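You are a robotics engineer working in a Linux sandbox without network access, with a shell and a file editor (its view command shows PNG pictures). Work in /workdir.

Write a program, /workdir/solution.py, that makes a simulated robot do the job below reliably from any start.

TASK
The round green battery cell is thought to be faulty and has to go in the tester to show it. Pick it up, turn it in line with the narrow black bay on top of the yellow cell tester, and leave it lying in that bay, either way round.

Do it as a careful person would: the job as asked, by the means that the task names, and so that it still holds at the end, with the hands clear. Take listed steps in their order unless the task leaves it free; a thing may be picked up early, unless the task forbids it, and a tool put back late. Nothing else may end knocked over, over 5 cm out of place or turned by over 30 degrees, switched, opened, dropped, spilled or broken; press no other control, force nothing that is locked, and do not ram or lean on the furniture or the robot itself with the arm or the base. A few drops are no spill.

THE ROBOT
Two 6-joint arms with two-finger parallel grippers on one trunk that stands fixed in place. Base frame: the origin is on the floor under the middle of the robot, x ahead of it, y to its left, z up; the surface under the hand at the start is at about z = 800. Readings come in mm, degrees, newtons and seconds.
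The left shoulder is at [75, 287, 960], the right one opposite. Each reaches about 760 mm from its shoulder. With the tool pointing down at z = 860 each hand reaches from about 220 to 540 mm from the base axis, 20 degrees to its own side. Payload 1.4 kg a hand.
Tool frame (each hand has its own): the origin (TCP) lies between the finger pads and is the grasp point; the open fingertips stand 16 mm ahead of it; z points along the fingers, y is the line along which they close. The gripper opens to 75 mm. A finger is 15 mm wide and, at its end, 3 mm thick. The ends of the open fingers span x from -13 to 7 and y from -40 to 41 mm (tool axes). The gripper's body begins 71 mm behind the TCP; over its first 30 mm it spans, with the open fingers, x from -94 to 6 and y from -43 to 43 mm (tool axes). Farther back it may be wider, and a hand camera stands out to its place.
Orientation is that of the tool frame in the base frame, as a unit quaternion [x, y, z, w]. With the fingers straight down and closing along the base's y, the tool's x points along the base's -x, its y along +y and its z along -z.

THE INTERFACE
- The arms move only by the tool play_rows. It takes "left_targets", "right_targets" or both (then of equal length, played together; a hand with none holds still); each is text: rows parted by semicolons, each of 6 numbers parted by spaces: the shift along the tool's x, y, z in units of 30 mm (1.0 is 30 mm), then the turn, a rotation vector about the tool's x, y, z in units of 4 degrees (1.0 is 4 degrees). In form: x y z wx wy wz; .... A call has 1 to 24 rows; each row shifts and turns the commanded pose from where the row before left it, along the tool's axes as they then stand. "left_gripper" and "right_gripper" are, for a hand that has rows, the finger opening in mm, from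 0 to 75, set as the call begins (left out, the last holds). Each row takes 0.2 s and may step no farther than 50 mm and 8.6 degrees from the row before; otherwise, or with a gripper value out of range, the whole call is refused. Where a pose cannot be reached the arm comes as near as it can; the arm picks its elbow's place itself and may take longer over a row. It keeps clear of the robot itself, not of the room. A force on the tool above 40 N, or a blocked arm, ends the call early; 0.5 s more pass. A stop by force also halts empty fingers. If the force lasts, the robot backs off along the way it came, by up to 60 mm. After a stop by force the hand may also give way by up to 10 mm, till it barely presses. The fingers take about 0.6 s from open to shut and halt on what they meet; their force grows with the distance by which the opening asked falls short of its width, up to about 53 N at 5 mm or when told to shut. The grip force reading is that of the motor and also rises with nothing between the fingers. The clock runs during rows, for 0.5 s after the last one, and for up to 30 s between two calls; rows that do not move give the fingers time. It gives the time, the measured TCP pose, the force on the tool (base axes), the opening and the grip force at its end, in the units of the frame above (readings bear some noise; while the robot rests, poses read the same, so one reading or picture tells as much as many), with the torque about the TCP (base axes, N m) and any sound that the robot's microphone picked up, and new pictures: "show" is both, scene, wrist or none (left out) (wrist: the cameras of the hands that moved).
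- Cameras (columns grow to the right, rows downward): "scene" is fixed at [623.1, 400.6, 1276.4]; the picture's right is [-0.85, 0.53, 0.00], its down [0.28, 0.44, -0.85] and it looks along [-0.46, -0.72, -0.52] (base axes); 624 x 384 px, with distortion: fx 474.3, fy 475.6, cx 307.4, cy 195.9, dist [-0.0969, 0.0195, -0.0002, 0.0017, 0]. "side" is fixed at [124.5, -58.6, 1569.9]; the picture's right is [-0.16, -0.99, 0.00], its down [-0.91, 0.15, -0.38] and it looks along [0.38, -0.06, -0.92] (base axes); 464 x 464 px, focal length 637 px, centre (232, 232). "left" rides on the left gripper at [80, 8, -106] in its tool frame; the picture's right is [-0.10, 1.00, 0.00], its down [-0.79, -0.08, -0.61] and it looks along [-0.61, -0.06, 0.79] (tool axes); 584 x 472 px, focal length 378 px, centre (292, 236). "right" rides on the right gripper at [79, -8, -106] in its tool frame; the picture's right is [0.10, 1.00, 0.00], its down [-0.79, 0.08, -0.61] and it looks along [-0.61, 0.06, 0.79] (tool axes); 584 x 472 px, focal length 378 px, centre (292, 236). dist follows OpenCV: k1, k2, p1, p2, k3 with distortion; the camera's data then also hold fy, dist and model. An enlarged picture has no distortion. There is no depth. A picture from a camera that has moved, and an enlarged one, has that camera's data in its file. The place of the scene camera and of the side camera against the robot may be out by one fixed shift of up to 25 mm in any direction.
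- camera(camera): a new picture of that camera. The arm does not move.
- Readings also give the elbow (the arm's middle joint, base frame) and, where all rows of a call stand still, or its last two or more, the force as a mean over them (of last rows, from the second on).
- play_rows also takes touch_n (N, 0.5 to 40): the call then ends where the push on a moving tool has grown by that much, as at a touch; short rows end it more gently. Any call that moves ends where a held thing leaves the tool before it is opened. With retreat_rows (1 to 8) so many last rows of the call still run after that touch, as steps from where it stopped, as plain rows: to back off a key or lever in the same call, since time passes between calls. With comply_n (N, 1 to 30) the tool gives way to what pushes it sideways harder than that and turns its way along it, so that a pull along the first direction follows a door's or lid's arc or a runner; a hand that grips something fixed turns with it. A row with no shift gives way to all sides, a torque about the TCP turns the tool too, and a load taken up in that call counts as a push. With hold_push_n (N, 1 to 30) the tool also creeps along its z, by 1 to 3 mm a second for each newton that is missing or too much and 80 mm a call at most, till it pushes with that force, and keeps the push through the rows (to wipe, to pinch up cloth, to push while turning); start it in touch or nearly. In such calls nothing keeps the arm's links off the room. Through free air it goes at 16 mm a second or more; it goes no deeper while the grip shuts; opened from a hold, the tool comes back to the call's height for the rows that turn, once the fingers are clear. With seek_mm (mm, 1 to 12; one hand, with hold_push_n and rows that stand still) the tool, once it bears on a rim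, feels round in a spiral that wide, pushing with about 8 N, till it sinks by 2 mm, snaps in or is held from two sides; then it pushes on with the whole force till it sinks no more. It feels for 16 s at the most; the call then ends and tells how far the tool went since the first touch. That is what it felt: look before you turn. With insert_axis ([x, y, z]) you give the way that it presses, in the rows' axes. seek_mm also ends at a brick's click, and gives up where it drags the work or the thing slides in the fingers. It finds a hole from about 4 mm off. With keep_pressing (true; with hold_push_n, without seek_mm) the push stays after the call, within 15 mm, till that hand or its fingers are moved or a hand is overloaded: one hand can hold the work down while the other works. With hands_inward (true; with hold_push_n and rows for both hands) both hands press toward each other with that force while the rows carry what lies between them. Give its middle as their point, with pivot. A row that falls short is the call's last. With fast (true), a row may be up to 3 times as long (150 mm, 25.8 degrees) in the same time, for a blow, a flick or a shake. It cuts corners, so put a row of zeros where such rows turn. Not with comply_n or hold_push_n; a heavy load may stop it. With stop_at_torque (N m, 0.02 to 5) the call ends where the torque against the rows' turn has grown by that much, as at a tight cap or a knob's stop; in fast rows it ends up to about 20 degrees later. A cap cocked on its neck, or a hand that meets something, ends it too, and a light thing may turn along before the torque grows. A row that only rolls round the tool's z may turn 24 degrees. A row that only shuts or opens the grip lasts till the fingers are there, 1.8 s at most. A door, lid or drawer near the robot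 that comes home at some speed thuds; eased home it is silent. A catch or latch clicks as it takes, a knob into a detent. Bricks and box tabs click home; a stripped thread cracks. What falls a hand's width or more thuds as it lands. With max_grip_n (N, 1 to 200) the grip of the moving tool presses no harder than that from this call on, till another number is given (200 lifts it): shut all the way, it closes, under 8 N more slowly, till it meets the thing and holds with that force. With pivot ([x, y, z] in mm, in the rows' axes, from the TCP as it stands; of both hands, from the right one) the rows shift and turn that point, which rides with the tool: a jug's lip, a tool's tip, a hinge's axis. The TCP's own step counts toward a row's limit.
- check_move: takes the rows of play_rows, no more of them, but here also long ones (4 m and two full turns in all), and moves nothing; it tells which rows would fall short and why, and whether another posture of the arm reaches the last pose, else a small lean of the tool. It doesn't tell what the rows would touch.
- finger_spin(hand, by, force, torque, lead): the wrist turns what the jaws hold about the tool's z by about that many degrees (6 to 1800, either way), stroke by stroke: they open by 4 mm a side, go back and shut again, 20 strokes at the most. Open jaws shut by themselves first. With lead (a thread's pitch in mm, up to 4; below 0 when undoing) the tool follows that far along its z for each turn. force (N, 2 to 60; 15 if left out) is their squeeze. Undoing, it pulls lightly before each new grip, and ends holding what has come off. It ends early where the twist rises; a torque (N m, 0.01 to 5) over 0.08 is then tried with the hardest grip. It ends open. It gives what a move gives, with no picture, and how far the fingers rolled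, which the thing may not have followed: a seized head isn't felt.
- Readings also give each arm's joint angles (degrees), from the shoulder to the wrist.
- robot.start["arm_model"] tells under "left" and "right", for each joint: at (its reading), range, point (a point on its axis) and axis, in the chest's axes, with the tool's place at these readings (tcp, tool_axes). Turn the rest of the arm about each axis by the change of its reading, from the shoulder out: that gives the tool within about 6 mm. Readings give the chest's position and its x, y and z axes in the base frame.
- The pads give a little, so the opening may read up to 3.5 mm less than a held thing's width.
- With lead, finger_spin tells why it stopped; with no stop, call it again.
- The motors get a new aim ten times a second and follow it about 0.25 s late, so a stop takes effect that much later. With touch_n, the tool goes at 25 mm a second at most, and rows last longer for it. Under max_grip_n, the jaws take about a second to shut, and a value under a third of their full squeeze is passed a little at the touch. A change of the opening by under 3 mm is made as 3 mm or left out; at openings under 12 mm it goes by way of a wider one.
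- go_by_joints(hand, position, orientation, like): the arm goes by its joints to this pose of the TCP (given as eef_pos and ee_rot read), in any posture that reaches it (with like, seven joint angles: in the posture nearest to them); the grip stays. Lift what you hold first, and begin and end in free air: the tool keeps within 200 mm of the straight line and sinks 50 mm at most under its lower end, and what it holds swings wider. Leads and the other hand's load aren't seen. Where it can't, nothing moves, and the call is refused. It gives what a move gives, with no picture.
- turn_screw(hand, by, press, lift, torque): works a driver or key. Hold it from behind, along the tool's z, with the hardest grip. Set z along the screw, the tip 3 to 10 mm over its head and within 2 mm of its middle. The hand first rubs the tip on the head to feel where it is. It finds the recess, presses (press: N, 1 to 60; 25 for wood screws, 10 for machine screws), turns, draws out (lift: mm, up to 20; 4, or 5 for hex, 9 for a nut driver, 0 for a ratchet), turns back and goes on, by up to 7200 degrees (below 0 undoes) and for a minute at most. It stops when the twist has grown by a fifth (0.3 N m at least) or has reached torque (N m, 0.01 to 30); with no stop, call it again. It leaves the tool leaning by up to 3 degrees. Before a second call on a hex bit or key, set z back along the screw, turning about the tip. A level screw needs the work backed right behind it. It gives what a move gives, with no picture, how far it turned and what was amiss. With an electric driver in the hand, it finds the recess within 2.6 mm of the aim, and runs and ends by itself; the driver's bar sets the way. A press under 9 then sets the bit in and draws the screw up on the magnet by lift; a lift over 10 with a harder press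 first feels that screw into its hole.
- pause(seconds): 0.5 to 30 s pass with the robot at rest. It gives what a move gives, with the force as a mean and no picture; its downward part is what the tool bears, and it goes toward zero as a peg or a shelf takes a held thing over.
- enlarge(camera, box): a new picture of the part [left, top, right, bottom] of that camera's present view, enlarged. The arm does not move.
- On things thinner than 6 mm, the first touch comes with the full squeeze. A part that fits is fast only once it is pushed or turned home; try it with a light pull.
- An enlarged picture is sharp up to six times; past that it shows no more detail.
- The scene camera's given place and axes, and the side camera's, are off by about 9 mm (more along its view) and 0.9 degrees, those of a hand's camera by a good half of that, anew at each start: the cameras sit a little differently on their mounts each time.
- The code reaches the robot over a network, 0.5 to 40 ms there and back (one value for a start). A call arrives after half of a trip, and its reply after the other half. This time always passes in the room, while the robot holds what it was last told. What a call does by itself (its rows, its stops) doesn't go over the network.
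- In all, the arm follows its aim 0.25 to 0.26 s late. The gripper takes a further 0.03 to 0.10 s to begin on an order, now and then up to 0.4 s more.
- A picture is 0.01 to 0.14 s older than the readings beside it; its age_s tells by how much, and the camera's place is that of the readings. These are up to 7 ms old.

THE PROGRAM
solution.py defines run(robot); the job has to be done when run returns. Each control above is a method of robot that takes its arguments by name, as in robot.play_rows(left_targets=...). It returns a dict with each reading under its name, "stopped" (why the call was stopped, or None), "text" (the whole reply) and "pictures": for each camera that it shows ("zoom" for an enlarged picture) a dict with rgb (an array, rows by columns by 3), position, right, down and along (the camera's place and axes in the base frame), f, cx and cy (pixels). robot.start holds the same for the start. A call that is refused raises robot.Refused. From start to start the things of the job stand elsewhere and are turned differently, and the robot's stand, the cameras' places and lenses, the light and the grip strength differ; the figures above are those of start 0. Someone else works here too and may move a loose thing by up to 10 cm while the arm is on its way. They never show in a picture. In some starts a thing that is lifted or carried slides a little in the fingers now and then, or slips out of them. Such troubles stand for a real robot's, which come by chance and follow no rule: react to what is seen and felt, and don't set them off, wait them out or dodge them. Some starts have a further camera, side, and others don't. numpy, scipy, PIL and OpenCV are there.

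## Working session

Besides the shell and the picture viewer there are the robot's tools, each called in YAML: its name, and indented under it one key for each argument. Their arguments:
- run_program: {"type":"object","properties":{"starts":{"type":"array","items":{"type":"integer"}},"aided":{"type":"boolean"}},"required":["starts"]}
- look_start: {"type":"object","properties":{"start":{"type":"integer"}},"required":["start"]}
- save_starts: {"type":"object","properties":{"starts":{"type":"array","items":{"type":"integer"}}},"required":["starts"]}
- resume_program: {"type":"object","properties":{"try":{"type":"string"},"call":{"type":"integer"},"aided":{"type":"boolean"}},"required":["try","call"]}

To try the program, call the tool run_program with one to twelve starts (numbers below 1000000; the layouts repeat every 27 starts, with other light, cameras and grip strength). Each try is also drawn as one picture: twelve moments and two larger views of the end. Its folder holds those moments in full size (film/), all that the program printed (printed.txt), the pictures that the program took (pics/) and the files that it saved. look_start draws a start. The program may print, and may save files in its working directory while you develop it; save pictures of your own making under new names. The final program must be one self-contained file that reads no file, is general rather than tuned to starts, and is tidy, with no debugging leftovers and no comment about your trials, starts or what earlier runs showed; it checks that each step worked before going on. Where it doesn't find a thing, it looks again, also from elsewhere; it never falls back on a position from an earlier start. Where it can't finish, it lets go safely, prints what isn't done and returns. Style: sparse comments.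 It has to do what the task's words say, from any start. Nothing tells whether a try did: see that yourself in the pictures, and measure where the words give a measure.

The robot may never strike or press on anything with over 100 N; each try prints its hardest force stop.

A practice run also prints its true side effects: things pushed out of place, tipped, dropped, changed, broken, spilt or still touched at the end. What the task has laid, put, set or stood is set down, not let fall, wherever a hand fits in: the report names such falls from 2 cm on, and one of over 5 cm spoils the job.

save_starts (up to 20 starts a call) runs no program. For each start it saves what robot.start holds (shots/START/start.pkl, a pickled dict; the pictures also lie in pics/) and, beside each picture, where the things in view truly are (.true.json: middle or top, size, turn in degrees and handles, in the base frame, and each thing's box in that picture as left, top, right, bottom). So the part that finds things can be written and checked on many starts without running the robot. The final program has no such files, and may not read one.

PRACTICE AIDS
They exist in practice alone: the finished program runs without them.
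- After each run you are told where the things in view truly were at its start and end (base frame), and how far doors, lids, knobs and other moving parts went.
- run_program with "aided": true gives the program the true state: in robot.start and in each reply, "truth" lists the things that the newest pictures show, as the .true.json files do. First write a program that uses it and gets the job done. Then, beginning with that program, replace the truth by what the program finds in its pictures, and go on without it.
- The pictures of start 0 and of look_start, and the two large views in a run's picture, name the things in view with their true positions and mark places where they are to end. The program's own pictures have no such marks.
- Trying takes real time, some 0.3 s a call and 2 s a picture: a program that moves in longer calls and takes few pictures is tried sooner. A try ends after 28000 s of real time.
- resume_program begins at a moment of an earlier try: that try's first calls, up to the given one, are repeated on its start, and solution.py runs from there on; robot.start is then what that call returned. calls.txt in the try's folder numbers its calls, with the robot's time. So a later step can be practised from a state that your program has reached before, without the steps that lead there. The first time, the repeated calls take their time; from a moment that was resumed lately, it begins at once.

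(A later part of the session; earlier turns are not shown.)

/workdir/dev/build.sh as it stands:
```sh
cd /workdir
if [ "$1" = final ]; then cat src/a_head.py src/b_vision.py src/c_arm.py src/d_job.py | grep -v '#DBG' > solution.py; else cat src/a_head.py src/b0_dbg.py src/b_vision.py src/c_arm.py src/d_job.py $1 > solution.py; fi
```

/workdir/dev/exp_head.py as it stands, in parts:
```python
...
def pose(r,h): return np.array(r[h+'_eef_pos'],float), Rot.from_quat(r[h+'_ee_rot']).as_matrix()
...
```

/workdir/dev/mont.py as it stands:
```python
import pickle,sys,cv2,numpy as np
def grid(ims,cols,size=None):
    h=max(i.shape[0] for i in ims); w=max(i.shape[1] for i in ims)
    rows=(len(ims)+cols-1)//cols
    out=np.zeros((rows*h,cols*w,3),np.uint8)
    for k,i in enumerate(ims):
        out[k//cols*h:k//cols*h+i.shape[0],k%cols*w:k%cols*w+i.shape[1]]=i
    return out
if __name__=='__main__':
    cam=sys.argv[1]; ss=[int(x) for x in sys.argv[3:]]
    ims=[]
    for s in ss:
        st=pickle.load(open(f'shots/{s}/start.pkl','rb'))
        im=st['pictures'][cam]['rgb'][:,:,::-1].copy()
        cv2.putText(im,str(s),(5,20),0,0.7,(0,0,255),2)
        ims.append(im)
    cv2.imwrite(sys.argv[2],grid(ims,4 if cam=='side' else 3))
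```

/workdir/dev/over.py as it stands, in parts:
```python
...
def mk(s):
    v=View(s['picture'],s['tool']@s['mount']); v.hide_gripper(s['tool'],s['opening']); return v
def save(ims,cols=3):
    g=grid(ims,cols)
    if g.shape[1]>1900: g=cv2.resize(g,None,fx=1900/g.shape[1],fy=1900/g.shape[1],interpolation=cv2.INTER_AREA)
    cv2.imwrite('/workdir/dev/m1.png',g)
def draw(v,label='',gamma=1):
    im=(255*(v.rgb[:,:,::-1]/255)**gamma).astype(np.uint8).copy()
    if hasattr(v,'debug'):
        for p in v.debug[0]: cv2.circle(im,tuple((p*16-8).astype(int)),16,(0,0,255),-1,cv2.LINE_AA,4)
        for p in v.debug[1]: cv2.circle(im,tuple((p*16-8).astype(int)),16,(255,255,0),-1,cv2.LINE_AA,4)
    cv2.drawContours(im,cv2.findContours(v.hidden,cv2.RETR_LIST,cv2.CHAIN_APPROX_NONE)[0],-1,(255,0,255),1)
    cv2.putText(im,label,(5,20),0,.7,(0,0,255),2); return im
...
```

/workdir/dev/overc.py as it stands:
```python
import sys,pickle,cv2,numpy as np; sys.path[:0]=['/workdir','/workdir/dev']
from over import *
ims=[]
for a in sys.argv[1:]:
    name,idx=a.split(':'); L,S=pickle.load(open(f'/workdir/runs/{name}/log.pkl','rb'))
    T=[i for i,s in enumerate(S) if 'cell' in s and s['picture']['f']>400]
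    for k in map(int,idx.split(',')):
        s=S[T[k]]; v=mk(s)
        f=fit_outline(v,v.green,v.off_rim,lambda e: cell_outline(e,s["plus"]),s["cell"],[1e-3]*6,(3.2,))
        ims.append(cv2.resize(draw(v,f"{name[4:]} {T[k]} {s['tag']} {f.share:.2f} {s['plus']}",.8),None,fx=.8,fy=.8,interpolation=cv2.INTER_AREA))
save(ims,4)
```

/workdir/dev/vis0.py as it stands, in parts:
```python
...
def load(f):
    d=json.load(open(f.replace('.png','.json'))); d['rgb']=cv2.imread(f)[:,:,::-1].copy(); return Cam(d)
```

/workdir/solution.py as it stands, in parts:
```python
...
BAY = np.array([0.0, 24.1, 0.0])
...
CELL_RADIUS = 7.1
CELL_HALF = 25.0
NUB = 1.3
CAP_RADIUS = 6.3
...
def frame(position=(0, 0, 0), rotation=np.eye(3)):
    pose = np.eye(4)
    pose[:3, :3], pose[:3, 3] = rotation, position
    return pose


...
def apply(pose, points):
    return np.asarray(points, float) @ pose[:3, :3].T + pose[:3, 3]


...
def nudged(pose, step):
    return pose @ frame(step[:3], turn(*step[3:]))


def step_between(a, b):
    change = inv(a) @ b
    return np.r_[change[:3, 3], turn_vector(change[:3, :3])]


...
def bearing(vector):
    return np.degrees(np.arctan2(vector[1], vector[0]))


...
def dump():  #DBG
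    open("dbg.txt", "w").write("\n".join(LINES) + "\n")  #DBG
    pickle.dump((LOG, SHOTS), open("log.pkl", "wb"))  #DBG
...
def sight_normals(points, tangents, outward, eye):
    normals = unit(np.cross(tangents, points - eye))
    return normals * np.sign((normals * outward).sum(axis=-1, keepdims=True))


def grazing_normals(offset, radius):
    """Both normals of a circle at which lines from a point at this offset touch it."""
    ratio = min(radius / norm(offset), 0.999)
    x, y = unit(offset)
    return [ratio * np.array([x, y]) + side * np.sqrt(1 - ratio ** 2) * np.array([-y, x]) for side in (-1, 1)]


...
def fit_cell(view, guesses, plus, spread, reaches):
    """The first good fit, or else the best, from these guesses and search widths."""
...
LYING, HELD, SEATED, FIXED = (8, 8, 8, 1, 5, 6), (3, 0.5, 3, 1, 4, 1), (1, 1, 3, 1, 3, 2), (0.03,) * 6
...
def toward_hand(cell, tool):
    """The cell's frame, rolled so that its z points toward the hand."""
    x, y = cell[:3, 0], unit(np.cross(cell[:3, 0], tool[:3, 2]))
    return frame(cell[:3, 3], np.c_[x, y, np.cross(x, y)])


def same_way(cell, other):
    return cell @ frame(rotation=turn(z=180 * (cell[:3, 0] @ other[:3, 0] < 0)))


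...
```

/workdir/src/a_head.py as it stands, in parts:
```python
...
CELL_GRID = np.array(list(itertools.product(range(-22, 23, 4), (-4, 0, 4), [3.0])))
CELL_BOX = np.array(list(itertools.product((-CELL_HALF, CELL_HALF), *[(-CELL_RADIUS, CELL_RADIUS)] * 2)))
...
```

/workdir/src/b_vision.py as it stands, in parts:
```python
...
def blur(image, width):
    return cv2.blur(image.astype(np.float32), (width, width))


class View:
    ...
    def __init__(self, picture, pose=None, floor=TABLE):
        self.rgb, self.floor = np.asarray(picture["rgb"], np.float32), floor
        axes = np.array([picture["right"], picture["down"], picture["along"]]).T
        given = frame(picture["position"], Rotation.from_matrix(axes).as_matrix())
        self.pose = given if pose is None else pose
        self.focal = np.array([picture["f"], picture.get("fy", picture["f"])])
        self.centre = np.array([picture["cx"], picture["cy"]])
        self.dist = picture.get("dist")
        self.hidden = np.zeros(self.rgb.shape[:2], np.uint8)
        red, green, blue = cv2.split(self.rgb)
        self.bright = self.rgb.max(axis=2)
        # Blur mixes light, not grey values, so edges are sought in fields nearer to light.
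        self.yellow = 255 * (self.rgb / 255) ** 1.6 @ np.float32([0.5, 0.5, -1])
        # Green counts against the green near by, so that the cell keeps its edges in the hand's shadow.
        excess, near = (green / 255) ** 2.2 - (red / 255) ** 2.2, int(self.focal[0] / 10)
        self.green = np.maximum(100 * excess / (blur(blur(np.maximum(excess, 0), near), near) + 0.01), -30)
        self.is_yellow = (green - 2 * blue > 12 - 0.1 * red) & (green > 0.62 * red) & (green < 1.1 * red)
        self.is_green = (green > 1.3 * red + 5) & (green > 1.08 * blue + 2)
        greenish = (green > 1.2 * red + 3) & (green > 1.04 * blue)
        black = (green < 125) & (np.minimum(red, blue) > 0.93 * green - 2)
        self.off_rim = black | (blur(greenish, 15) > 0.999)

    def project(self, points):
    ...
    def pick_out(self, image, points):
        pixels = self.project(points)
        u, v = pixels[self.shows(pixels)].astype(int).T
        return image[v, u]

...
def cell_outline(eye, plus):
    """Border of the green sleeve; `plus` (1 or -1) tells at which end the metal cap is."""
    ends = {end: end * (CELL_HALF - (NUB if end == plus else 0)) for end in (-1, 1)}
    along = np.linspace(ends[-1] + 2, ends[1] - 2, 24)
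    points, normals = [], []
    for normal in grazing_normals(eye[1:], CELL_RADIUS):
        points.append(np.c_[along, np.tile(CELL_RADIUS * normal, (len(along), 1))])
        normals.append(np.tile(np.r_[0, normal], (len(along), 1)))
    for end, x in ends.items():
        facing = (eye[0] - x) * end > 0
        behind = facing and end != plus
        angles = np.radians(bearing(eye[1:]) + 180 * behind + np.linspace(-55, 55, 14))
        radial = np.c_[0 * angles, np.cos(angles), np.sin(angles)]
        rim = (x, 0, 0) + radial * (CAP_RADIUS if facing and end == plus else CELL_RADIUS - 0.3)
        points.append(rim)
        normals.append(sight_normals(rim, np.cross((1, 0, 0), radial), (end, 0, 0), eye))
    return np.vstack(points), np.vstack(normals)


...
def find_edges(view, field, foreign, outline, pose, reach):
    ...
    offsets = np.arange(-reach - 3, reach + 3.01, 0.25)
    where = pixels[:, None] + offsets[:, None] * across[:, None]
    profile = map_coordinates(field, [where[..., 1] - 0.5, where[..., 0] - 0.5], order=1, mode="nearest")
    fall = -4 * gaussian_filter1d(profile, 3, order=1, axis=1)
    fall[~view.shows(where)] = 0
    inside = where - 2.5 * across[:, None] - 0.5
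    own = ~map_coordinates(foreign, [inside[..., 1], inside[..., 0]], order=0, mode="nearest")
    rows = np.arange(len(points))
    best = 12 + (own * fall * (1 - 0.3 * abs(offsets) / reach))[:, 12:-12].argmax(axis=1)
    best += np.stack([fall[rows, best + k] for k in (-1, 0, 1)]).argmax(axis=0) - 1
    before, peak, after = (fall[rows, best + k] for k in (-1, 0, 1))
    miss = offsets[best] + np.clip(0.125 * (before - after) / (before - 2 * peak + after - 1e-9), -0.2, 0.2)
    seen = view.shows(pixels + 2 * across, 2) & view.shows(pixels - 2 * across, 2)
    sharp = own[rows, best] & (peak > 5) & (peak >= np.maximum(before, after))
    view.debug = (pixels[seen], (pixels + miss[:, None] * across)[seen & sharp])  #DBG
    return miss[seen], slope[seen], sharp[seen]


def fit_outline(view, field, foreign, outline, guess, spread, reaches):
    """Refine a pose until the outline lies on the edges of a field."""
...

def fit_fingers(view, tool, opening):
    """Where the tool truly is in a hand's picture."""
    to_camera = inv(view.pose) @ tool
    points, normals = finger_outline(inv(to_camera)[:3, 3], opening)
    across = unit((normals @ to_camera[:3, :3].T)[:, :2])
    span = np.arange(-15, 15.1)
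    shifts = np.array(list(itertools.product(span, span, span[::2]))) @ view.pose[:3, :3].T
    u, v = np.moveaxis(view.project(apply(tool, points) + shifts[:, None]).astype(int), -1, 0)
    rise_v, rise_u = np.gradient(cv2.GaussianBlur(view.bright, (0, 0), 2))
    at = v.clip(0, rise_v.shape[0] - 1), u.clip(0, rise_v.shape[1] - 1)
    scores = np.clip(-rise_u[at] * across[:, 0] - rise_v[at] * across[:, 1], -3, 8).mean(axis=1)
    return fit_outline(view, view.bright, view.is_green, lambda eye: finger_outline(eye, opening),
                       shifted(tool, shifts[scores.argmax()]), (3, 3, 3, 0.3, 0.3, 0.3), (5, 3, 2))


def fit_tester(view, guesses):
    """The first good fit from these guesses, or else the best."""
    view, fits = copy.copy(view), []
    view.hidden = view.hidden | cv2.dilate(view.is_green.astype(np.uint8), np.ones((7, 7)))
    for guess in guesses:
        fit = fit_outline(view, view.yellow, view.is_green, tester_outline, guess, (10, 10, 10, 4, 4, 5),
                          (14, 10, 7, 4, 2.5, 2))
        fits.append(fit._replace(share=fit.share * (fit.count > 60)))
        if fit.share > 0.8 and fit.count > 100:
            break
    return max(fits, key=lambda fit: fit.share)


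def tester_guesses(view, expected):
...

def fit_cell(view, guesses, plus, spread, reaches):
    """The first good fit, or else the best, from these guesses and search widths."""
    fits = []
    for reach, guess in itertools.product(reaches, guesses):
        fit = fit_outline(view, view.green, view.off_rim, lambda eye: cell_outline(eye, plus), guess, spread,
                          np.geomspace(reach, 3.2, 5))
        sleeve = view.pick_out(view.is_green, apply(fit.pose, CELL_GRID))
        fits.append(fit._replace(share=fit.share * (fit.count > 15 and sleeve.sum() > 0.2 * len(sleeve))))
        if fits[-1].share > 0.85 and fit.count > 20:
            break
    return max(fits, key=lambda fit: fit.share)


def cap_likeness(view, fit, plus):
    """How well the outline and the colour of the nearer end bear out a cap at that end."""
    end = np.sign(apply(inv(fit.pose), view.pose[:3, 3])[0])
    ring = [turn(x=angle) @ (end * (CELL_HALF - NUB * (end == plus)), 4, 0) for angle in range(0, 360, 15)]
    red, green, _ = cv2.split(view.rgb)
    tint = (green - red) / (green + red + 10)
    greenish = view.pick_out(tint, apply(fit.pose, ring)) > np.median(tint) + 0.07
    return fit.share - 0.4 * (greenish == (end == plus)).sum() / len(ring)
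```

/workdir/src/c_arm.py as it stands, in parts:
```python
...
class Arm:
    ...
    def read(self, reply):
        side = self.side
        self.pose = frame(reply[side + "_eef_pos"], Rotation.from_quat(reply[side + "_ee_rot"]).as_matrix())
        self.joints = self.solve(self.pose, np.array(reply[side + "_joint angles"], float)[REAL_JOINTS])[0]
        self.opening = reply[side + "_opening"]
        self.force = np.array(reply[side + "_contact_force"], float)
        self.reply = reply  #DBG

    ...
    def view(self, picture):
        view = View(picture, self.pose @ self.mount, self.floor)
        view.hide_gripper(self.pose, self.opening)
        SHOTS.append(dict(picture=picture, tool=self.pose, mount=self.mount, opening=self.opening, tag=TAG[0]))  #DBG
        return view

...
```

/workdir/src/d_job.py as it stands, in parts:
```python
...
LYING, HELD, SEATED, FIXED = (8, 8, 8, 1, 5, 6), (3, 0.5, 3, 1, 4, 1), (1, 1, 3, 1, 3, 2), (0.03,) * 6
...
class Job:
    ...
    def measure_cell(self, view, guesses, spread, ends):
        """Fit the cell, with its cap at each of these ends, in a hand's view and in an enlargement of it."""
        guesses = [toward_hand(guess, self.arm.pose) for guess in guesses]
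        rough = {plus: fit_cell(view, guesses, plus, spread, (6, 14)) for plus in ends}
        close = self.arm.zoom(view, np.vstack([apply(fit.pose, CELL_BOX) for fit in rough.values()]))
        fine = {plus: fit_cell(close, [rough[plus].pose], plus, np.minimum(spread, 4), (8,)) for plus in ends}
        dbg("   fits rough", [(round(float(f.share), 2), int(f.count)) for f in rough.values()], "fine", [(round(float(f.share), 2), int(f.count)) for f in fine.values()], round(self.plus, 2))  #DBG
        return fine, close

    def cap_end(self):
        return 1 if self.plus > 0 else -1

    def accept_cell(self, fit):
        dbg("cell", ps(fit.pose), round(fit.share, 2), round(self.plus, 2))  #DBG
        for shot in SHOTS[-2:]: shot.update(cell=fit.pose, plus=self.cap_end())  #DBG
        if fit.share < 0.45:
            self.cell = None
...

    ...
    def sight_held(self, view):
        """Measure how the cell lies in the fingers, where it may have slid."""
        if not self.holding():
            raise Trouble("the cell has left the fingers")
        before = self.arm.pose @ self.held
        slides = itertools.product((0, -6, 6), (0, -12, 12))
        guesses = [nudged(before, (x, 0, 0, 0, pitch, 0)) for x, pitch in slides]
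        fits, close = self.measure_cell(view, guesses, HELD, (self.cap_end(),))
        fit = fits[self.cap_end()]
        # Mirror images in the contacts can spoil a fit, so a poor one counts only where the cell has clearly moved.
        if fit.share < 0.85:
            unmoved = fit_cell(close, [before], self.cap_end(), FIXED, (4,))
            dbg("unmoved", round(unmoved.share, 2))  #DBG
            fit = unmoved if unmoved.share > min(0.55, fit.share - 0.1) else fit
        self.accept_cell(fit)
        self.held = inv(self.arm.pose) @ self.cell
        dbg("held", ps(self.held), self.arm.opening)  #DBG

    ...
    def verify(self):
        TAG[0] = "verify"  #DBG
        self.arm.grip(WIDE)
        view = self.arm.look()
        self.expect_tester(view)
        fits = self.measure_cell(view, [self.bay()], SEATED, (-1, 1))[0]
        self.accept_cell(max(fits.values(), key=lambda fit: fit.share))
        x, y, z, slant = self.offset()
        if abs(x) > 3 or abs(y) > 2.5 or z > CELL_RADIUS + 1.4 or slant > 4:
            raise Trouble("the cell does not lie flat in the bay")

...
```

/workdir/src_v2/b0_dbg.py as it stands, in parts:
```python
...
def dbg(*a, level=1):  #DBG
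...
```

View /workdir/runs/022_start132/film.png

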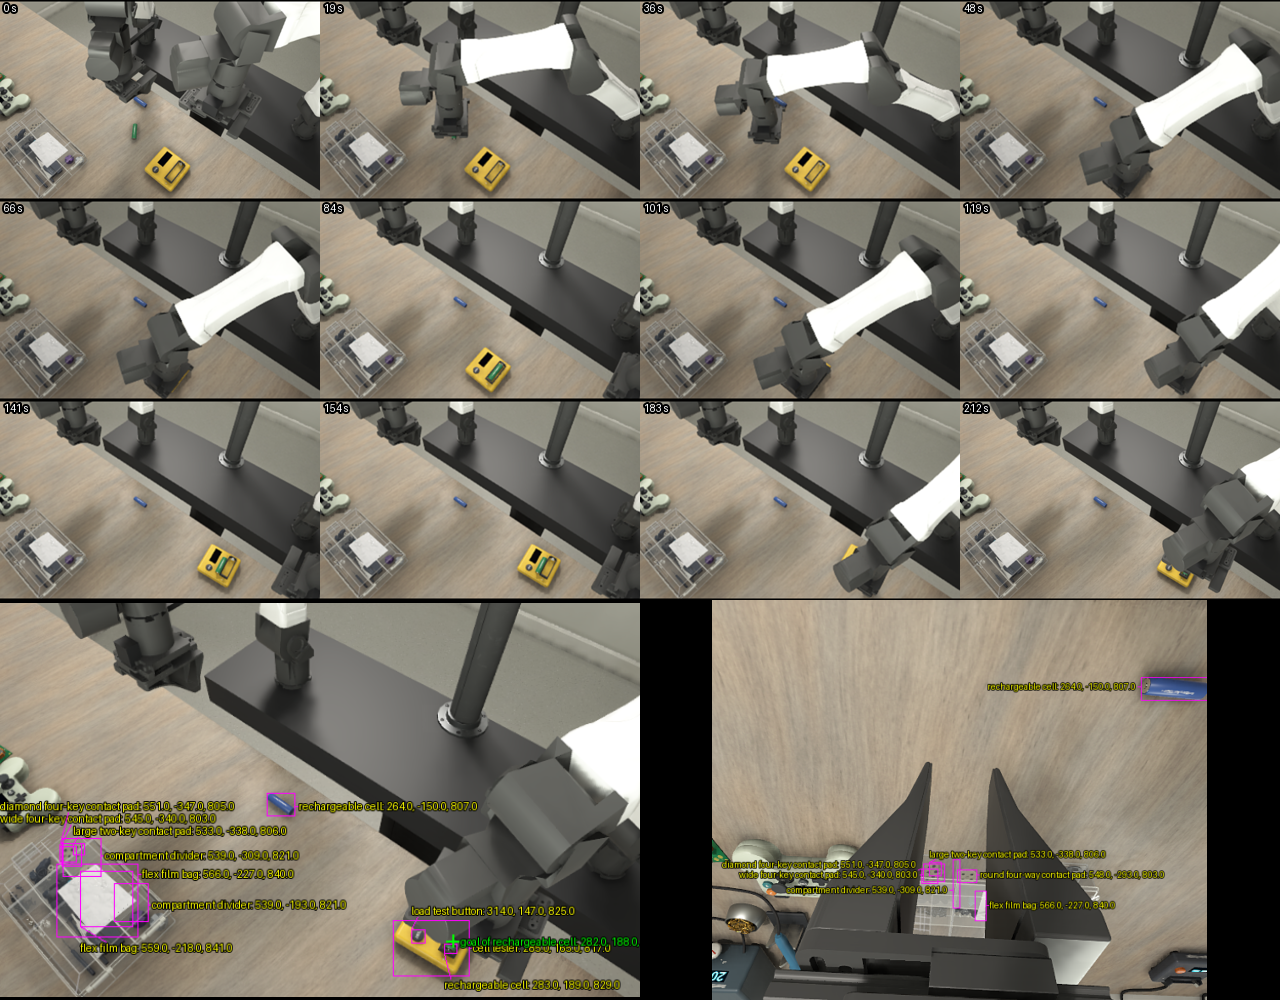

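```bash
cd /workdir && python - <<'E'
import pickle
L,S=pickle.load(open('runs/022_start132/log.pkl','rb'))
print([(k,i,S[i]['tag']) for k,i in enumerate([i for i,s in enumerate(S) if 'cell' in s and s['picture']['f']>400])])
E
python dev/overc.py 022_start132:0,7,8,9,10,11,12,13,14,15,16,19
```

```text
[(0, 5, 'cell'), (1, 7, 'pick'), (2, 9, 'pick'), (3, 11, 'pick'), (4, 13, 'line'), (5, 15, 'line'), (6, 17, 'line'), (7, 22, 'verify'), (8, 26, 'cell'), (9, 28, 'pick'), (10, 30, 'pick'), (11, 32, 'line'), (12, 34, 'line'), (13, 43, 'cell'), (14, 45, 'pick'), (15, 47, 'pick'), (16, 49, 'pick'), (17, 51, 'line'), (18, 53, 'line'), (19, 58, 'verify')]
```

View /workdir/dev/m1.png

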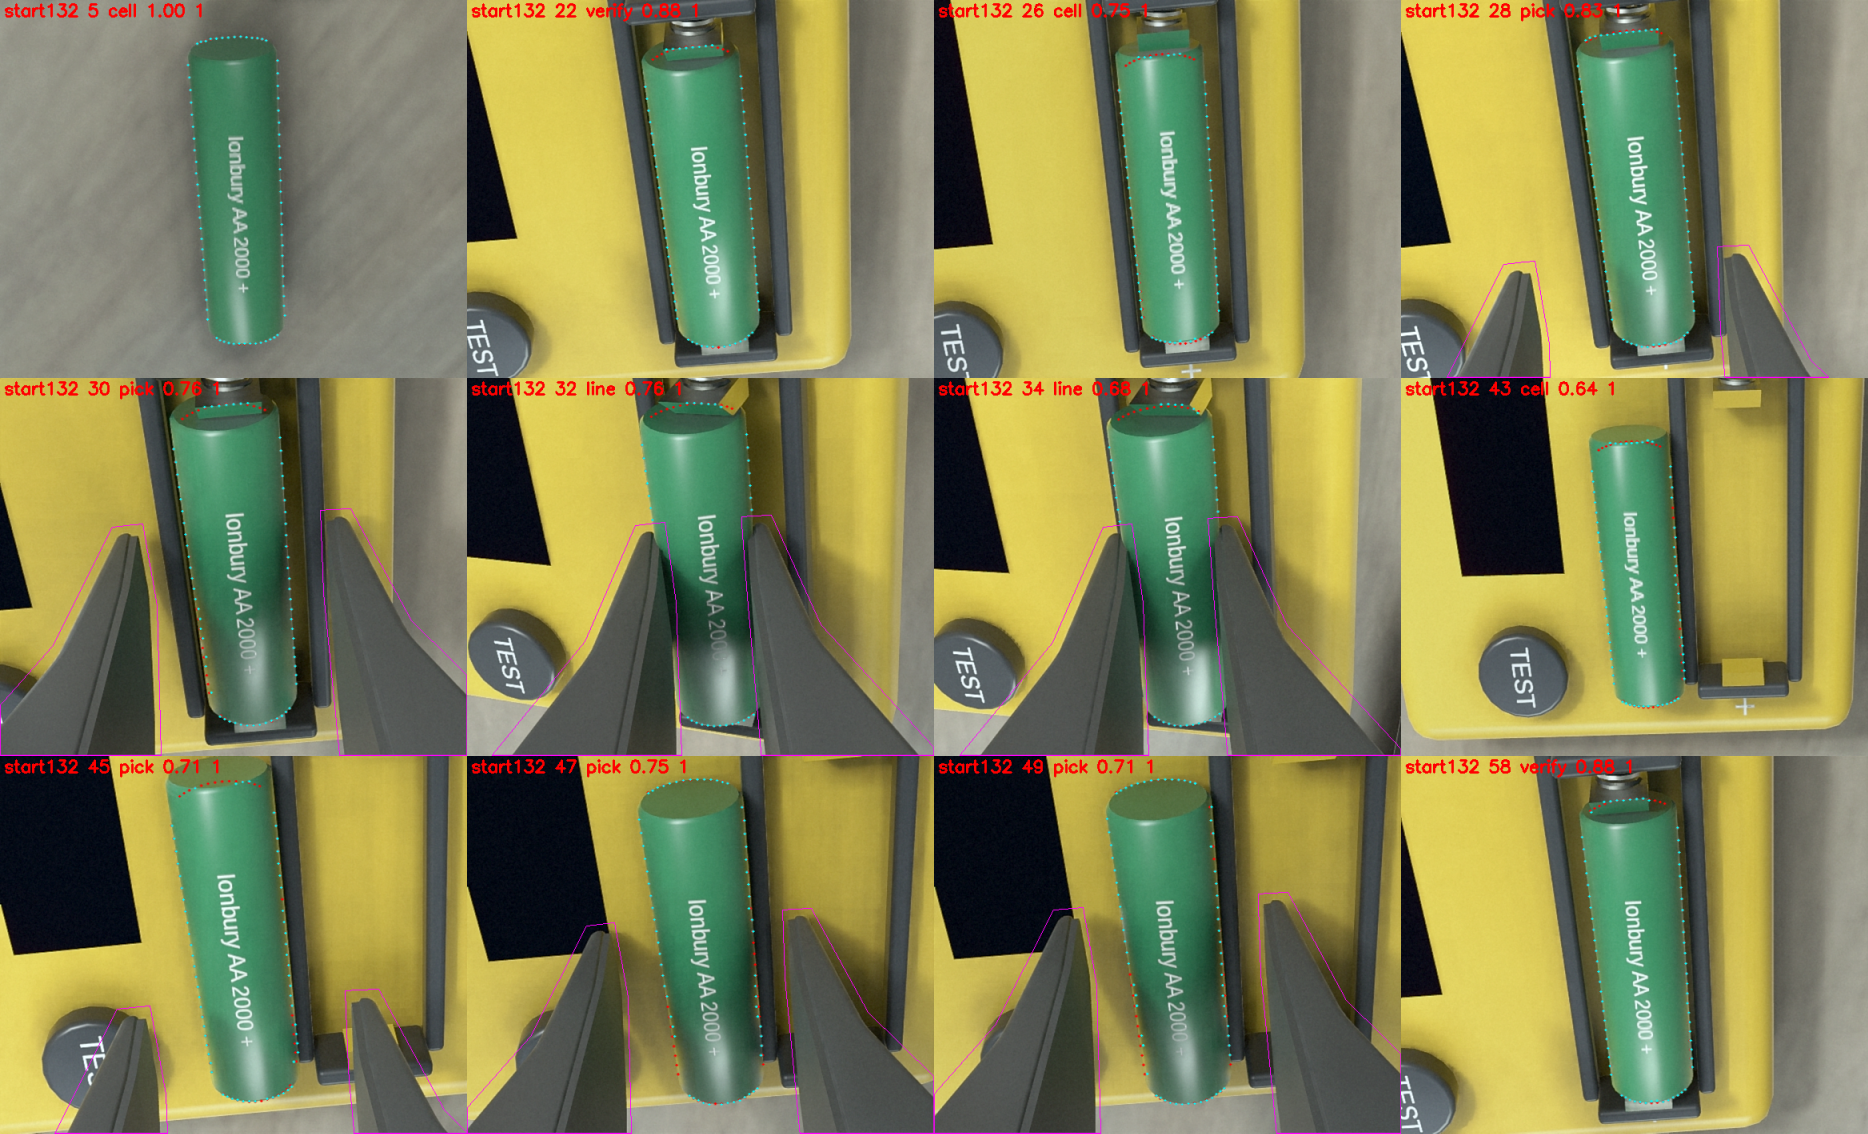

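```bash
cd /workdir && cat > dev/t_rim.py <<'E'
import sys,pickle,cv2,numpy as np,glob; sys.path[:0]=['/workdir','/workdir/dev']
from over import *
import solution
old=solution.cell_outline
def make(radius,outer=True,n=14):
  def cell_outline(eye, plus):
    ends = {end: end * (CELL_HALF - (NUB if end == plus else 0)) for end in (-1, 1)}
    along = np.linspace(ends[-1] + 2, ends[1] - 2, 24)
    points, normals = [], []
    for normal in grazing_normals(eye[1:], CELL_RADIUS):
        points.append(np.c_[along, np.tile(CELL_RADIUS * normal, (len(along), 1))])
        normals.append(np.tile(np.r_[0, normal], (len(along), 1)))
    for end, x in ends.items():
        facing = (eye[0] - x) * end > 0
        arcs=[(0,CELL_RADIUS-.3,14)] if not facing else [(0,CAP_RADIUS,14)] if end==plus else [(0,radius,14)]+[(180,CELL_RADIUS-.3,n)]*outer
        for a,r,k in arcs:
            angles = np.radians(bearing(eye[1:]) + a + np.linspace(-55, 55, k))
            radial = np.c_[0 * angles, np.cos(angles), np.sin(angles)]
            rim = (x, 0, 0) + radial * r
            points.append(rim)
            normals.append(sight_normals(rim, np.cross((1, 0, 0), radial), (end, 0, 0), eye))
    return np.vstack(points), np.vstack(normals)
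  return cell_outline
def black(v):
    r,g,b=cv2.split(v.rgb); return (g<125)&(np.minimum(r,b)>0.93*g-2)
VAR={'old':(old,1),'both':(make(6.3),0),'both7':(make(6.3,True,8),0),'both6.6':(make(6.6),0),'inner':(make(6.3,False),0)}
SP={'cell':LYING,'pick':LYING,'line':HELD,'carry':HELD,'verify':SEATED}
def load(runs):
  for f in sorted(sum([glob.glob(f'runs/{p}*/log.pkl') for p in runs],[])):
    L,S=pickle.load(open(f,'rb')); S=S[:60 if '132' in f else 40]
    for i,s in enumerate(S):
        if 'cell' in s and s['picture']['f']>400: yield f[5:17],i,S[i-1],s
if __name__=='__main__':
  res=[]; rng=np.random.default_rng(0)
  for name,i,s0,s in load(sys.argv[1:]):
        plus=-s['plus'] if name=='019_start115' else s['plus']
        v0,v=mk(s0),mk(s); row={}; sp=SP[s['tag']]
        if np.sign(apply(inv(s['cell']),v.pose[:3,3])[0])==plus and s['tag'] not in('pick',): continue
        flat=np.sign(apply(inv(s['cell']),v.pose[:3,3])[0])!=plus
        O=[v0.off_rim,v.off_rim]; B=[black(v0),black(v)]
        base=s['cell']
        if s['tag']=='verify': base=toward_hand(same_way(s0['tester']@frame(BAY+(0,0,7.1)),s['cell']),s['tool'])
        gs=[nudged(base,rng.normal(size=6)*np.minimum(np.array(sp)*.5,(2,2,2,0,2,2))*(k>0)) for k in range(3)]
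        for n,(ol,core) in VAR.items():
            solution.cell_outline=ol; v0.off_rim,v.off_rim=O if core else B; out=[]
            for g in gs:
                fit=fit_cell(v0,[g],plus,sp,(6,14)); out.append(fit_cell(v,[fit.pose],plus,np.minimum(sp,4),(8,)))
            row[n]=out
        res.append((name,i,s['tag']+('' if flat else 'cap'),s['tool'],base,row,plus))
  pickle.dump(res,open('dev/rim.pkl','wb'))
  for tag in ('cell','pick','pickcap','line','verify'):
    rows=[r for r in res if r[2]==tag]; print(tag,len(rows))
    for n in VAR:
        sh=np.array([f.share for r in rows for f in r[5][n]])
        rep=np.array([max(norm(a.pose[:3,3]-b.pose[:3,3]) for a in r[5][n] for b in r[5][n]) for r in rows])
        d=np.array([step_between(r[4],f.pose) for r in rows for f in r[5][n]])
        print(f"  {n:8s} share",np.percentile(sh,[0,5,25,50]).round(2),'repeat',np.percentile(rep,[50,90,100]).round(2),'bias',np.median(d,0)[[0,1,2,4]].round(2),'max',np.percentile(abs(d),100,axis=0)[[0,1,2,4]].round(2))
  for r in res:
      if r[2]=='verify': print(r[0],r[1],*[f"{n} {step_between(r[4],r[5][n][0].pose)[[0,2,4]].round(1)} {r[5][n][0].share:.2f}" for n in ('old','both','inner')])
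E
python dev/t_rim.py 019 020 021 022
```

```text
cell 15
  old      share [0.63 0.67 0.93 0.99] repeat [0.01 0.63 3.64] bias [-0.04  0.    0.07  0.  ] max [ 4.12  0.16  1.56 13.53]
  both     share [0.49 0.53 0.68 0.98] repeat [ 0.    6.68 13.56] bias [-0.09  0.01  0.19 -0.09] max [ 4.5   1.21 10.28 25.79]
  both7    share [0.67 0.72 0.96 0.99] repeat [0.   0.06 0.19] bias [-0.17  0.01  0.41  0.  ] max [ 4.41  0.48  4.3  13.12]
  both6.6  share [0.5  0.53 0.67 0.98] repeat [ 0.    6.6  13.19] bias [ 0.13 -0.04 -0.23 -0.53] max [ 4.49  1.18 10.23 26.02]
  inner    share [0.67 0.72 0.99 1.  ] repeat [0.   0.01 0.48] bias [-0.01  0.    0.08  0.  ] max [ 3.53  0.22  1.92 13.3 ]
pick 44
  old      share [0.43 0.61 0.75 0.87] repeat [ 0.    0.07 15.13] bias [-0. -0.  0. -0.] max [15.51  0.53  1.57 12.22]
  both     share [0.37 0.42 0.68 0.82] repeat [0.   4.21 5.94] bias [-0.12  0.01  0.13  0.2 ] max [ 5.86  0.53  3.08 18.99]
  both7    share [0.38 0.44 0.69 0.81] repeat [0.   4.01 5.7 ] bias [-0.13  0.    0.14  0.17] max [ 5.86  0.53  1.84 10.9 ]
  both6.6  share [0.39 0.43 0.69 0.83] repeat [0.   4.69 6.  ] bias [ 0.14 -0.   -0.27 -0.34] max [ 5.96  0.53  3.08 19.  ]
  inner    share [0.33 0.39 0.7  0.86] repeat [ 0.    7.51 12.62] bias [ 0.1  -0.   -0.04  0.09] max [ 9.74  0.53  1.57 12.96]
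pickcap 52
  old      share [0.58 0.7  0.82 0.92] repeat [0.   0.01 2.25] bias [ 0.01 -0.   -0.02  0.04] max [4.62 1.51 8.44 8.51]
  both     share [0.36 0.69 0.83 0.92] repeat [0.   0.01 9.03] bias [ 0.01 -0.   -0.02  0.03] max [4.62 2.56 8.44 8.22]
  both7    share [0.36 0.69 0.83 0.92] repeat [0.   0.01 9.03] bias [ 0.01 -0.   -0.02  0.03] max [4.62 2.56 8.44 8.22]
  both6.6  share [0.36 0.69 0.83 0.92] repeat [0.   0.01 9.03] bias [ 0.01 -0.   -0.02  0.03] max [4.62 2.56 8.44 8.22]
  inner    share [0.36 0.69 0.83 0.92] repeat [0.   0.01 9.03] bias [ 0.01 -0.   -0.02  0.03] max [4.62 2.56 8.44 8.22]
line 30
  old      share [0.76 0.78 0.97 1.  ] repeat [0.   0.01 0.02] bias [ 0. -0. -0. -0.] max [1.39 0.08 0.85 2.23]
  both     share [0.45 0.71 0.89 0.93] repeat [0.   4.28 6.73] bias [-0.05  0.01  0.06  0.13] max [ 5.28  0.32  6.51 23.16]
  both7    share [0.49 0.71 0.89 0.93] repeat [0.   3.55 5.78] bias [-0.03  0.01  0.09  0.12] max [5.28 0.27 2.25 9.05]
  both6.6  share [0.42 0.65 0.87 0.92] repeat [0.   4.12 6.63] bias [ 0.41 -0.01 -0.38 -0.42] max [ 5.34  0.28  6.79 23.17]
  inner    share [0.59 0.77 0.89 0.93] repeat [0.01 4.37 5.77] bias [ 0.09  0.   -0.04  0.08] max [5.28 0.27 2.25 9.05]
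verify 11
  old      share [0.74 0.76 0.83 0.87] repeat [0.02 0.26 0.73] bias [ 1.11 -0.14 -0.62  0.91] max [1.86 2.04 1.6  4.26]
  both     share [0.78 0.78 0.83 0.86] repeat [0.01 0.03 0.03] bias [ 0.53 -0.17 -0.4  -0.38] max [1.08 2.04 1.59 1.34]
  both7    share [0.83 0.83 0.89 0.9 ] repeat [0.01 0.05 0.07] bias [ 0.6  -0.12 -0.39 -0.35] max [1.01 2.04 1.47 1.24]
  both6.6  share [0.79 0.79 0.84 0.86] repeat [0.02 0.1  0.17] bias [ 0.53 -0.15 -0.5  -0.63] max [0.97 2.04 1.5  1.56]
  inner    share [0.92 0.92 0.97 1.  ] repeat [0.01 0.02 0.03] bias [ 0.58 -0.12 -0.44 -0.31] max [0.97 2.03 1.4  1.18]
019_start110 27 old [ 0.4 -0.2 -0.2] 0.88 both [ 0.5 -0.3 -0.4] 0.89 inner [ 0.4 -0.2 -0.3] 1.00
019_start111 20 old [ 1.1 -0.9  1. ] 0.87 both [ 0.9 -1.3 -1.2] 0.87 inner [ 0.6 -0.8 -0.6] 0.97
019_start112 27 old [ 1.1 -0.2  1.4] 0.83 both [ 0.4 -0.2 -0. ] 0.84 inner [ 0.3 -0.2 -0. ] 1.00
019_start114 22 old [ 0.5 -0.9 -1. ] 0.83 both [ 0.5 -0.7 -0.6] 0.86 inner [ 0.7 -1.  -0.7] 1.00
019_start115 17 old [ 1.2 -0.5  2.5] 0.91 both [ 0.3 -0.1 -0.5] 0.87 inner [ 0.4 -0.2 -0.5] 1.00
020_start118 29 old [ 1.1 -0.3  0.1] 0.78 both [ 1.  -0.3 -0. ] 0.78 inner [ 1.  -0.3 -0. ] 0.92
020_start122 19 old [ 1.7 -1.6  1.7] 0.88 both [ 1.1 -1.6 -1.3] 0.86 inner [ 1.  -1.4 -1.2] 1.00
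022_start128 19 old [ 0.7 -0.6 -0. ] 0.74 both [ 0.8 -0.6  0. ] 0.78 inner [ 0.7 -0.6  0. ] 0.92
022_start132 22 old [ 1.9 -0.9  4.2] 0.89 both [ 0.4 -0.4 -0.2] 0.87 inner [ 0.4 -0.4 -0.2] 0.99
022_start132 58 old [ 1.8 -1.   3.1] 0.88 both [ 0.7 -0.6 -0.5] 0.83 inner [ 0.6 -0.5 -0.3] 0.99
022_start133 20 old [-0.2 -0.1 -1.9] 0.86 both [ 0.5 -0.2 -0.1] 0.89 inner [ 0.6 -0.3 -0.2] 1.00
```

```bash
cd /workdir && python - <<'E'
s=open('src/b_vision.py').read()
s=s.replace('''        greenish = (green > 1.2 * red + 3) & (green > 1.04 * blue)
        black = (green < 125) & (np.minimum(red, blue) > 0.93 * green - 2)
        self.off_rim = black | (blur(greenish, 15) > 0.999)
''','''        self.is_black = (green < 125) & (np.minimum(red, blue) > 0.93 * green - 2)
        self.amid_green = blur((green > 1.2 * red + 3) & (green > 1.04 * blue), 15) > 0.999
''')
s=s.replace('''def cell_outline(eye, plus):
    """Border of the green sleeve; `plus` (1 or -1) tells at which end the metal cap is."""
''','''def cell_outline(eye, plus, with_face):
    """Border of the green sleeve, with or without its flat end; `plus` (1 or -1) tells where the metal cap is."""
''')
s=s.replace('''        behind = facing and end != plus
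''','''        behind = facing and with_face and end != plus
''')
s=s.replace("(CAP_RADIUS if facing and end == plus else CELL_RADIUS - 0.3)","(FACE_RADIUS if facing and not behind else CELL_RADIUS - 0.3)")
a=s.index("def fit_cell("); b=s.index("def cap_likeness")
s=s[:a]+'''def fit_cell(view, guesses, plus, with_face, spread, reaches):
    """The first good fit, or else the best, from these guesses and search widths."""
    fits, foreign = [], view.is_black | (view.amid_green & with_face)
    for reach, guess in itertools.product(reaches, guesses):
        fit = fit_outline(view, view.green, foreign, lambda eye: cell_outline(eye, plus, with_face), guess, spread,
                          np.geomspace(reach, 3.2, 5))
        sleeve = view.pick_out(view.is_green, apply(fit.pose, CELL_GRID))
        fits.append(fit._replace(share=fit.share * (fit.count > 15 and sleeve.sum() > 0.2 * len(sleeve))))
        if fits[-1].share > 0.9 and fit.count > 20:
            break
    return best(fits)


'''+s[b:]
s=s.replace('''            break
    return max(fits, key=lambda fit: fit.share)
''','''            break
    return best(fits)
''')
s=s.replace('''def fit_fingers(''','''def best(fits):
    return max(fits, key=lambda fit: fit.share)


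def fit_fingers(''')
s=s.replace("    best = 12 + (own","    top = 12 + (own").replace("    best += np.stack([fall[rows, best + k]","    top += np.stack([fall[rows, top + k]").replace("(fall[rows, best + k] for","(fall[rows, top + k] for").replace("offsets[best]","offsets[top]").replace("own[rows, best]","own[rows, top]")
open('src/b_vision.py','w').write(s)
s=open('src/a_head.py').read()
s=s.replace("CAP_RADIUS","FACE_RADIUS")
open('src/a_head.py','w').write(s)
s=open('src/d_job.py').read()
a=s.index("        rough = {plus: fit_cell"); b=s.index("    def cap_end")
s=s[:a]+'''        # The flat end may stand out from the sleeve or from what is behind it, so both outlines are tried.
        shapes = list(itertools.product(ends, (True, False)))
        rough = [fit_cell(view, guesses, *shape, spread, (6, 14)).pose for shape in shapes]
        close = self.arm.zoom(view, np.vstack([apply(pose, CELL_BOX) for pose in rough]))
        fine = {shape: fit_cell(close, [pose] + rough + guesses[:1], *shape, np.minimum(spread, 4), (8,))
                for shape, pose in zip(shapes, rough)}
        dbg("   fits", [(k, round(float(f.share), 2), int(f.count)) for k, f in fine.items()], round(self.plus, 2))  #DBG
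        return {plus: best([fine[plus, True], fine[plus, False]]) for plus in ends}, close

'''+s[b:]
s=s.replace("unmoved = fit_cell(close, [before], self.cap_end(), FIXED, (4,))","unmoved = best(fit_cell(close, [before], self.cap_end(), face, FIXED, (4,)) for face in (True, False))")
s=s.replace("self.accept_cell(max(fits.values(), key=lambda fit: fit.share))","self.accept_cell(best(fits.values()))")
open('src/d_job.py','w').write(s)
E
sh dev/build.sh; grep -n "best" src/b_vision.py
cat > dev/t_meas.py <<'E'
import sys,pickle,cv2,numpy as np,glob,time; sys.path[:0]=['/workdir','/workdir/dev']
from over import *
SP={'cell':LYING,'pick':LYING,'line':HELD,'carry':HELD,'verify':SEATED}
def load(runs):
  for f in sorted(sum([glob.glob(f'runs/{p}*/log.pkl') for p in runs],[])):
    L,S=pickle.load(open(f,'rb')); S=S[:60 if '132' in f else 40]
    for i,s in enumerate(S):
        if 'cell' in s and s['picture']['f']>400: yield f[5:17],i,S[i-1],s
class A:
    def zoom(self,view,points): return self.close
def measure(s0,s,guesses,spread,ends):
    j=Job.__new__(Job); j.arm=A(); j.arm.pose=s['tool']; j.arm.close=mk(s); j.plus=0
    return j.measure_cell(mk(s0),guesses,spread,ends)
def overlay(s,pose,plus,label):
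    v=mk(s); fs=[(fit_outline(v,v.green,v.is_black|(v.amid_green&w),lambda e: cell_outline(e,plus,w),pose,[1e-3]*6,(3.2,)).share,w,v.debug) for w in(True,False)]
    sh,w,v.debug=max(fs,key=lambda f:f[0])
    return cv2.resize(draw(v,f"{label} {sh:.2f} {plus}",.8),None,fx=.8,fy=.8,interpolation=cv2.INTER_AREA)
if __name__=='__main__':
  res=[]; rng=np.random.default_rng(0); t=time.time()
  for name,i,s0,s in load(sys.argv[1:]):
        plus=-s['plus'] if name=='019_start115' or (name=='019_start111' and i in(7,9)) else s['plus']
        sp=SP[s['tag']]; flat=np.sign(apply(inv(s['cell']),(s['tool']@s['mount'])[:3,3])[0])!=plus
        base=s['cell']
        if s['tag']=='verify': base=toward_hand(same_way(s0['tester']@frame(BAY+(0,0,7.1)),s['cell']),s['tool'])
        gs=[nudged(base,rng.normal(size=6)*np.minimum(np.array(sp)*.5,(2,2,2,0,2,2))*(k>0)) for k in range(3)]
        out=[measure(s0,s,[g],sp,(plus,))[0][plus] for g in gs]
        res.append((name,i,s['tag']+('flat' if flat else 'cap'),s['tool'],base,out,plus,s))
  print('time each',(time.time()-t)/len(res)/3)
  for tag in sorted({r[2] for r in res}):
        rows=[r for r in res if r[2]==tag]
        sh=np.array([f.share for r in rows for f in r[5]])
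        rep=np.array([max(norm(a.pose[:3,3]-b.pose[:3,3]) for a in r[5] for b in r[5]) for r in rows])
        d=np.array([step_between(r[4],f.pose) for r in rows for f in r[5]])
        print(f"{tag:10s} {len(rows)} share",np.percentile(sh,[0,5,25,50]).round(2),'repeat',np.percentile(rep,[50,90,100]).round(2),'bias',np.median(d,0)[[0,1,2,4]].round(2),'max',np.percentile(abs(d),100,axis=0)[[0,1,2,4]].round(2))
  ims=[]
  for r in res:
      f=max(r[5],key=lambda f:norm(step_between(r[4],f.pose)[:3])); d=step_between(r[4],f.pose)
      if norm(d[:3])>(1.5 if r[2].startswith('line') else 3):
          print(r[:3],d.round(1),[round(float(f.share),2) for f in r[5]]); ims.append(overlay(r[7],f.pose,r[6],f"{r[0][4:]} {r[1]}"))
  if ims: save(ims[:20],4 if len(ims)<=12 else 5)
E
python dev/t_meas.py 019 020 021 022
```

```text
280:def best(fits):
300:    """The first good fit from these guesses, or else the best."""
309:    return best(fits)
323:    """The first good fit, or else the best, from these guesses and search widths."""
332:    return best(fits)
time each 0.06888640846186016
carryflat  2 share [0.92 0.92 0.92 0.96] repeat [0. 0. 0.] bias [ 0.47  0.06 -0.47 -0.27] max [0.8  0.09 0.83 0.63]
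cellcap    23 share [0.92 0.93 0.95 0.96] repeat [0.   0.01 0.02] bias [-0.03  0.    0.03  0.04] max [0.19 0.04 0.3  0.64]
cellflat   16 share [0.67 0.76 0.99 1.  ] repeat [0.01 0.03 0.06] bias [-0.03  0.01  0.08  0.  ] max [ 3.73  0.22  1.92 13.3 ]
linecap    70 share [0.81 0.84 0.9  0.93] repeat [0.01 0.03 0.1 ] bias [ 0.01  0.   -0.05  0.03] max [2.27 0.15 1.85 1.17]
lineflat   30 share [0.78 0.85 0.98 1.  ] repeat [0.   0.01 0.02] bias [ 0.04  0.   -0.    0.  ] max [1.39 0.08 0.82 2.41]
pickcap    51 share [0.66 0.7  0.83 0.93] repeat [0.   0.27 0.56] bias [ 0.01 -0.   -0.02  0.03] max [4.62 1.51 8.43 6.52]
pickflat   45 share [0.51 0.58 0.78 0.91] repeat [0.   0.66 4.09] bias [ 0.   -0.    0.01  0.  ] max [ 5.82  1.51  2.75 12.22]
verifycap  20 share [0.93 0.95 0.99 0.99] repeat [0.01 0.02 0.05] bias [ 0.78 -0.21 -0.67 -0.3 ] max [1.09 1.64 1.11 0.8 ]
verifyflat 11 share [0.92 0.92 0.97 1.  ] repeat [0.01 0.01 0.07] bias [ 0.58 -0.12 -0.44 -0.31] max [0.96 2.04 1.39 1.18]
('020_start118', 7, 'pickflat') [-0.3  1.5 -2.7  0.1 -0.3 -0.3] [0.68, 0.82, 0.67]
('020_start122', 5, 'cellflat') [ -3.6   0.2   1.6   0.2 -11.4   1.3] [0.99, 0.99, 0.99]
('020_start123', 11, 'linecap') [ 2.3  0.1 -1.9  0.3 -0.8  0. ] [0.92, 0.92, 0.92]
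('021_start129', 11, 'pickcap') [-3.3  0.2  3.5  0.   2.1  0.2] [0.74, 0.74, 0.74]
('021_start130', 9, 'pickcap') [-4.6  1.5  8.4  0.1  6.5 -1.2] [0.89, 0.89, 0.89]
('021_start133', 7, 'pickflat') [ -3.9  -0.    0.5  -0.1 -11.2  -0.9] [1.0, 1.0, 1.0]
('021_start133', 9, 'pickflat') [-5.4 -0.1  1.5  0.3 -9.  -0.5] [0.62, 0.51, 0.54]
('021_start133', 11, 'pickflat') [ -5.8  -0.1   1.4   0.2 -10.   -0.4] [0.51, 0.51, 0.71]
('021_start133', 17, 'cellflat') [ -3.7   0.    0.6  -0.5 -13.1   0.2] [1.0, 1.0, 1.0]
('021_start133', 19, 'pickflat') [ -4.1  -0.    0.5  -0.3 -12.2  -1.3] [1.0, 1.0, 1.0]
('021_start133', 21, 'pickflat') [ -4.1  -0.    0.6   0.1 -11.   -0.8] [1.0, 1.0, 1.0]
('021_start133', 23, 'pickflat') [-5.7 -0.1  1.5  0.  -9.5 -0.6] [0.67, 0.61, 0.6]
('021_start133', 29, 'cellflat') [ -3.5   0.    0.4   0.  -13.3   0.2] [0.99, 0.99, 0.99]
('021_start133', 31, 'pickflat') [ -4.1  -0.    0.7  -0.2 -11.4  -0.7] [1.0, 1.0, 1.0]
('021_start133', 33, 'pickflat') [ -3.9  -0.    0.6  -0.3 -10.9  -0.7] [1.0, 1.0, 1.0]
('021_start133', 35, 'pickflat') [-4.9 -0.1  1.3 -0.  -8.6 -0.5] [0.51, 0.54, 0.51]
('021_start134', 19, 'linecap') [ 0.9 -0.2 -1.3  0.  -0.6  0. ] [0.97, 0.97, 0.97]
('022_start132', 26, 'cellflat') [ -2.9   0.    1.    0.2 -11.8   0.3] [1.0, 1.0, 1.0]
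('022_start132', 43, 'cellflat') [ -2.9   0.2   1.9   0.1 -12.4   1.4] [0.89, 0.89, 0.89]
('022_start132', 45, 'pickflat') [-3.4  0.2  1.4 -0.  -9.4  0.9] [0.88, 0.88, 0.72]
```

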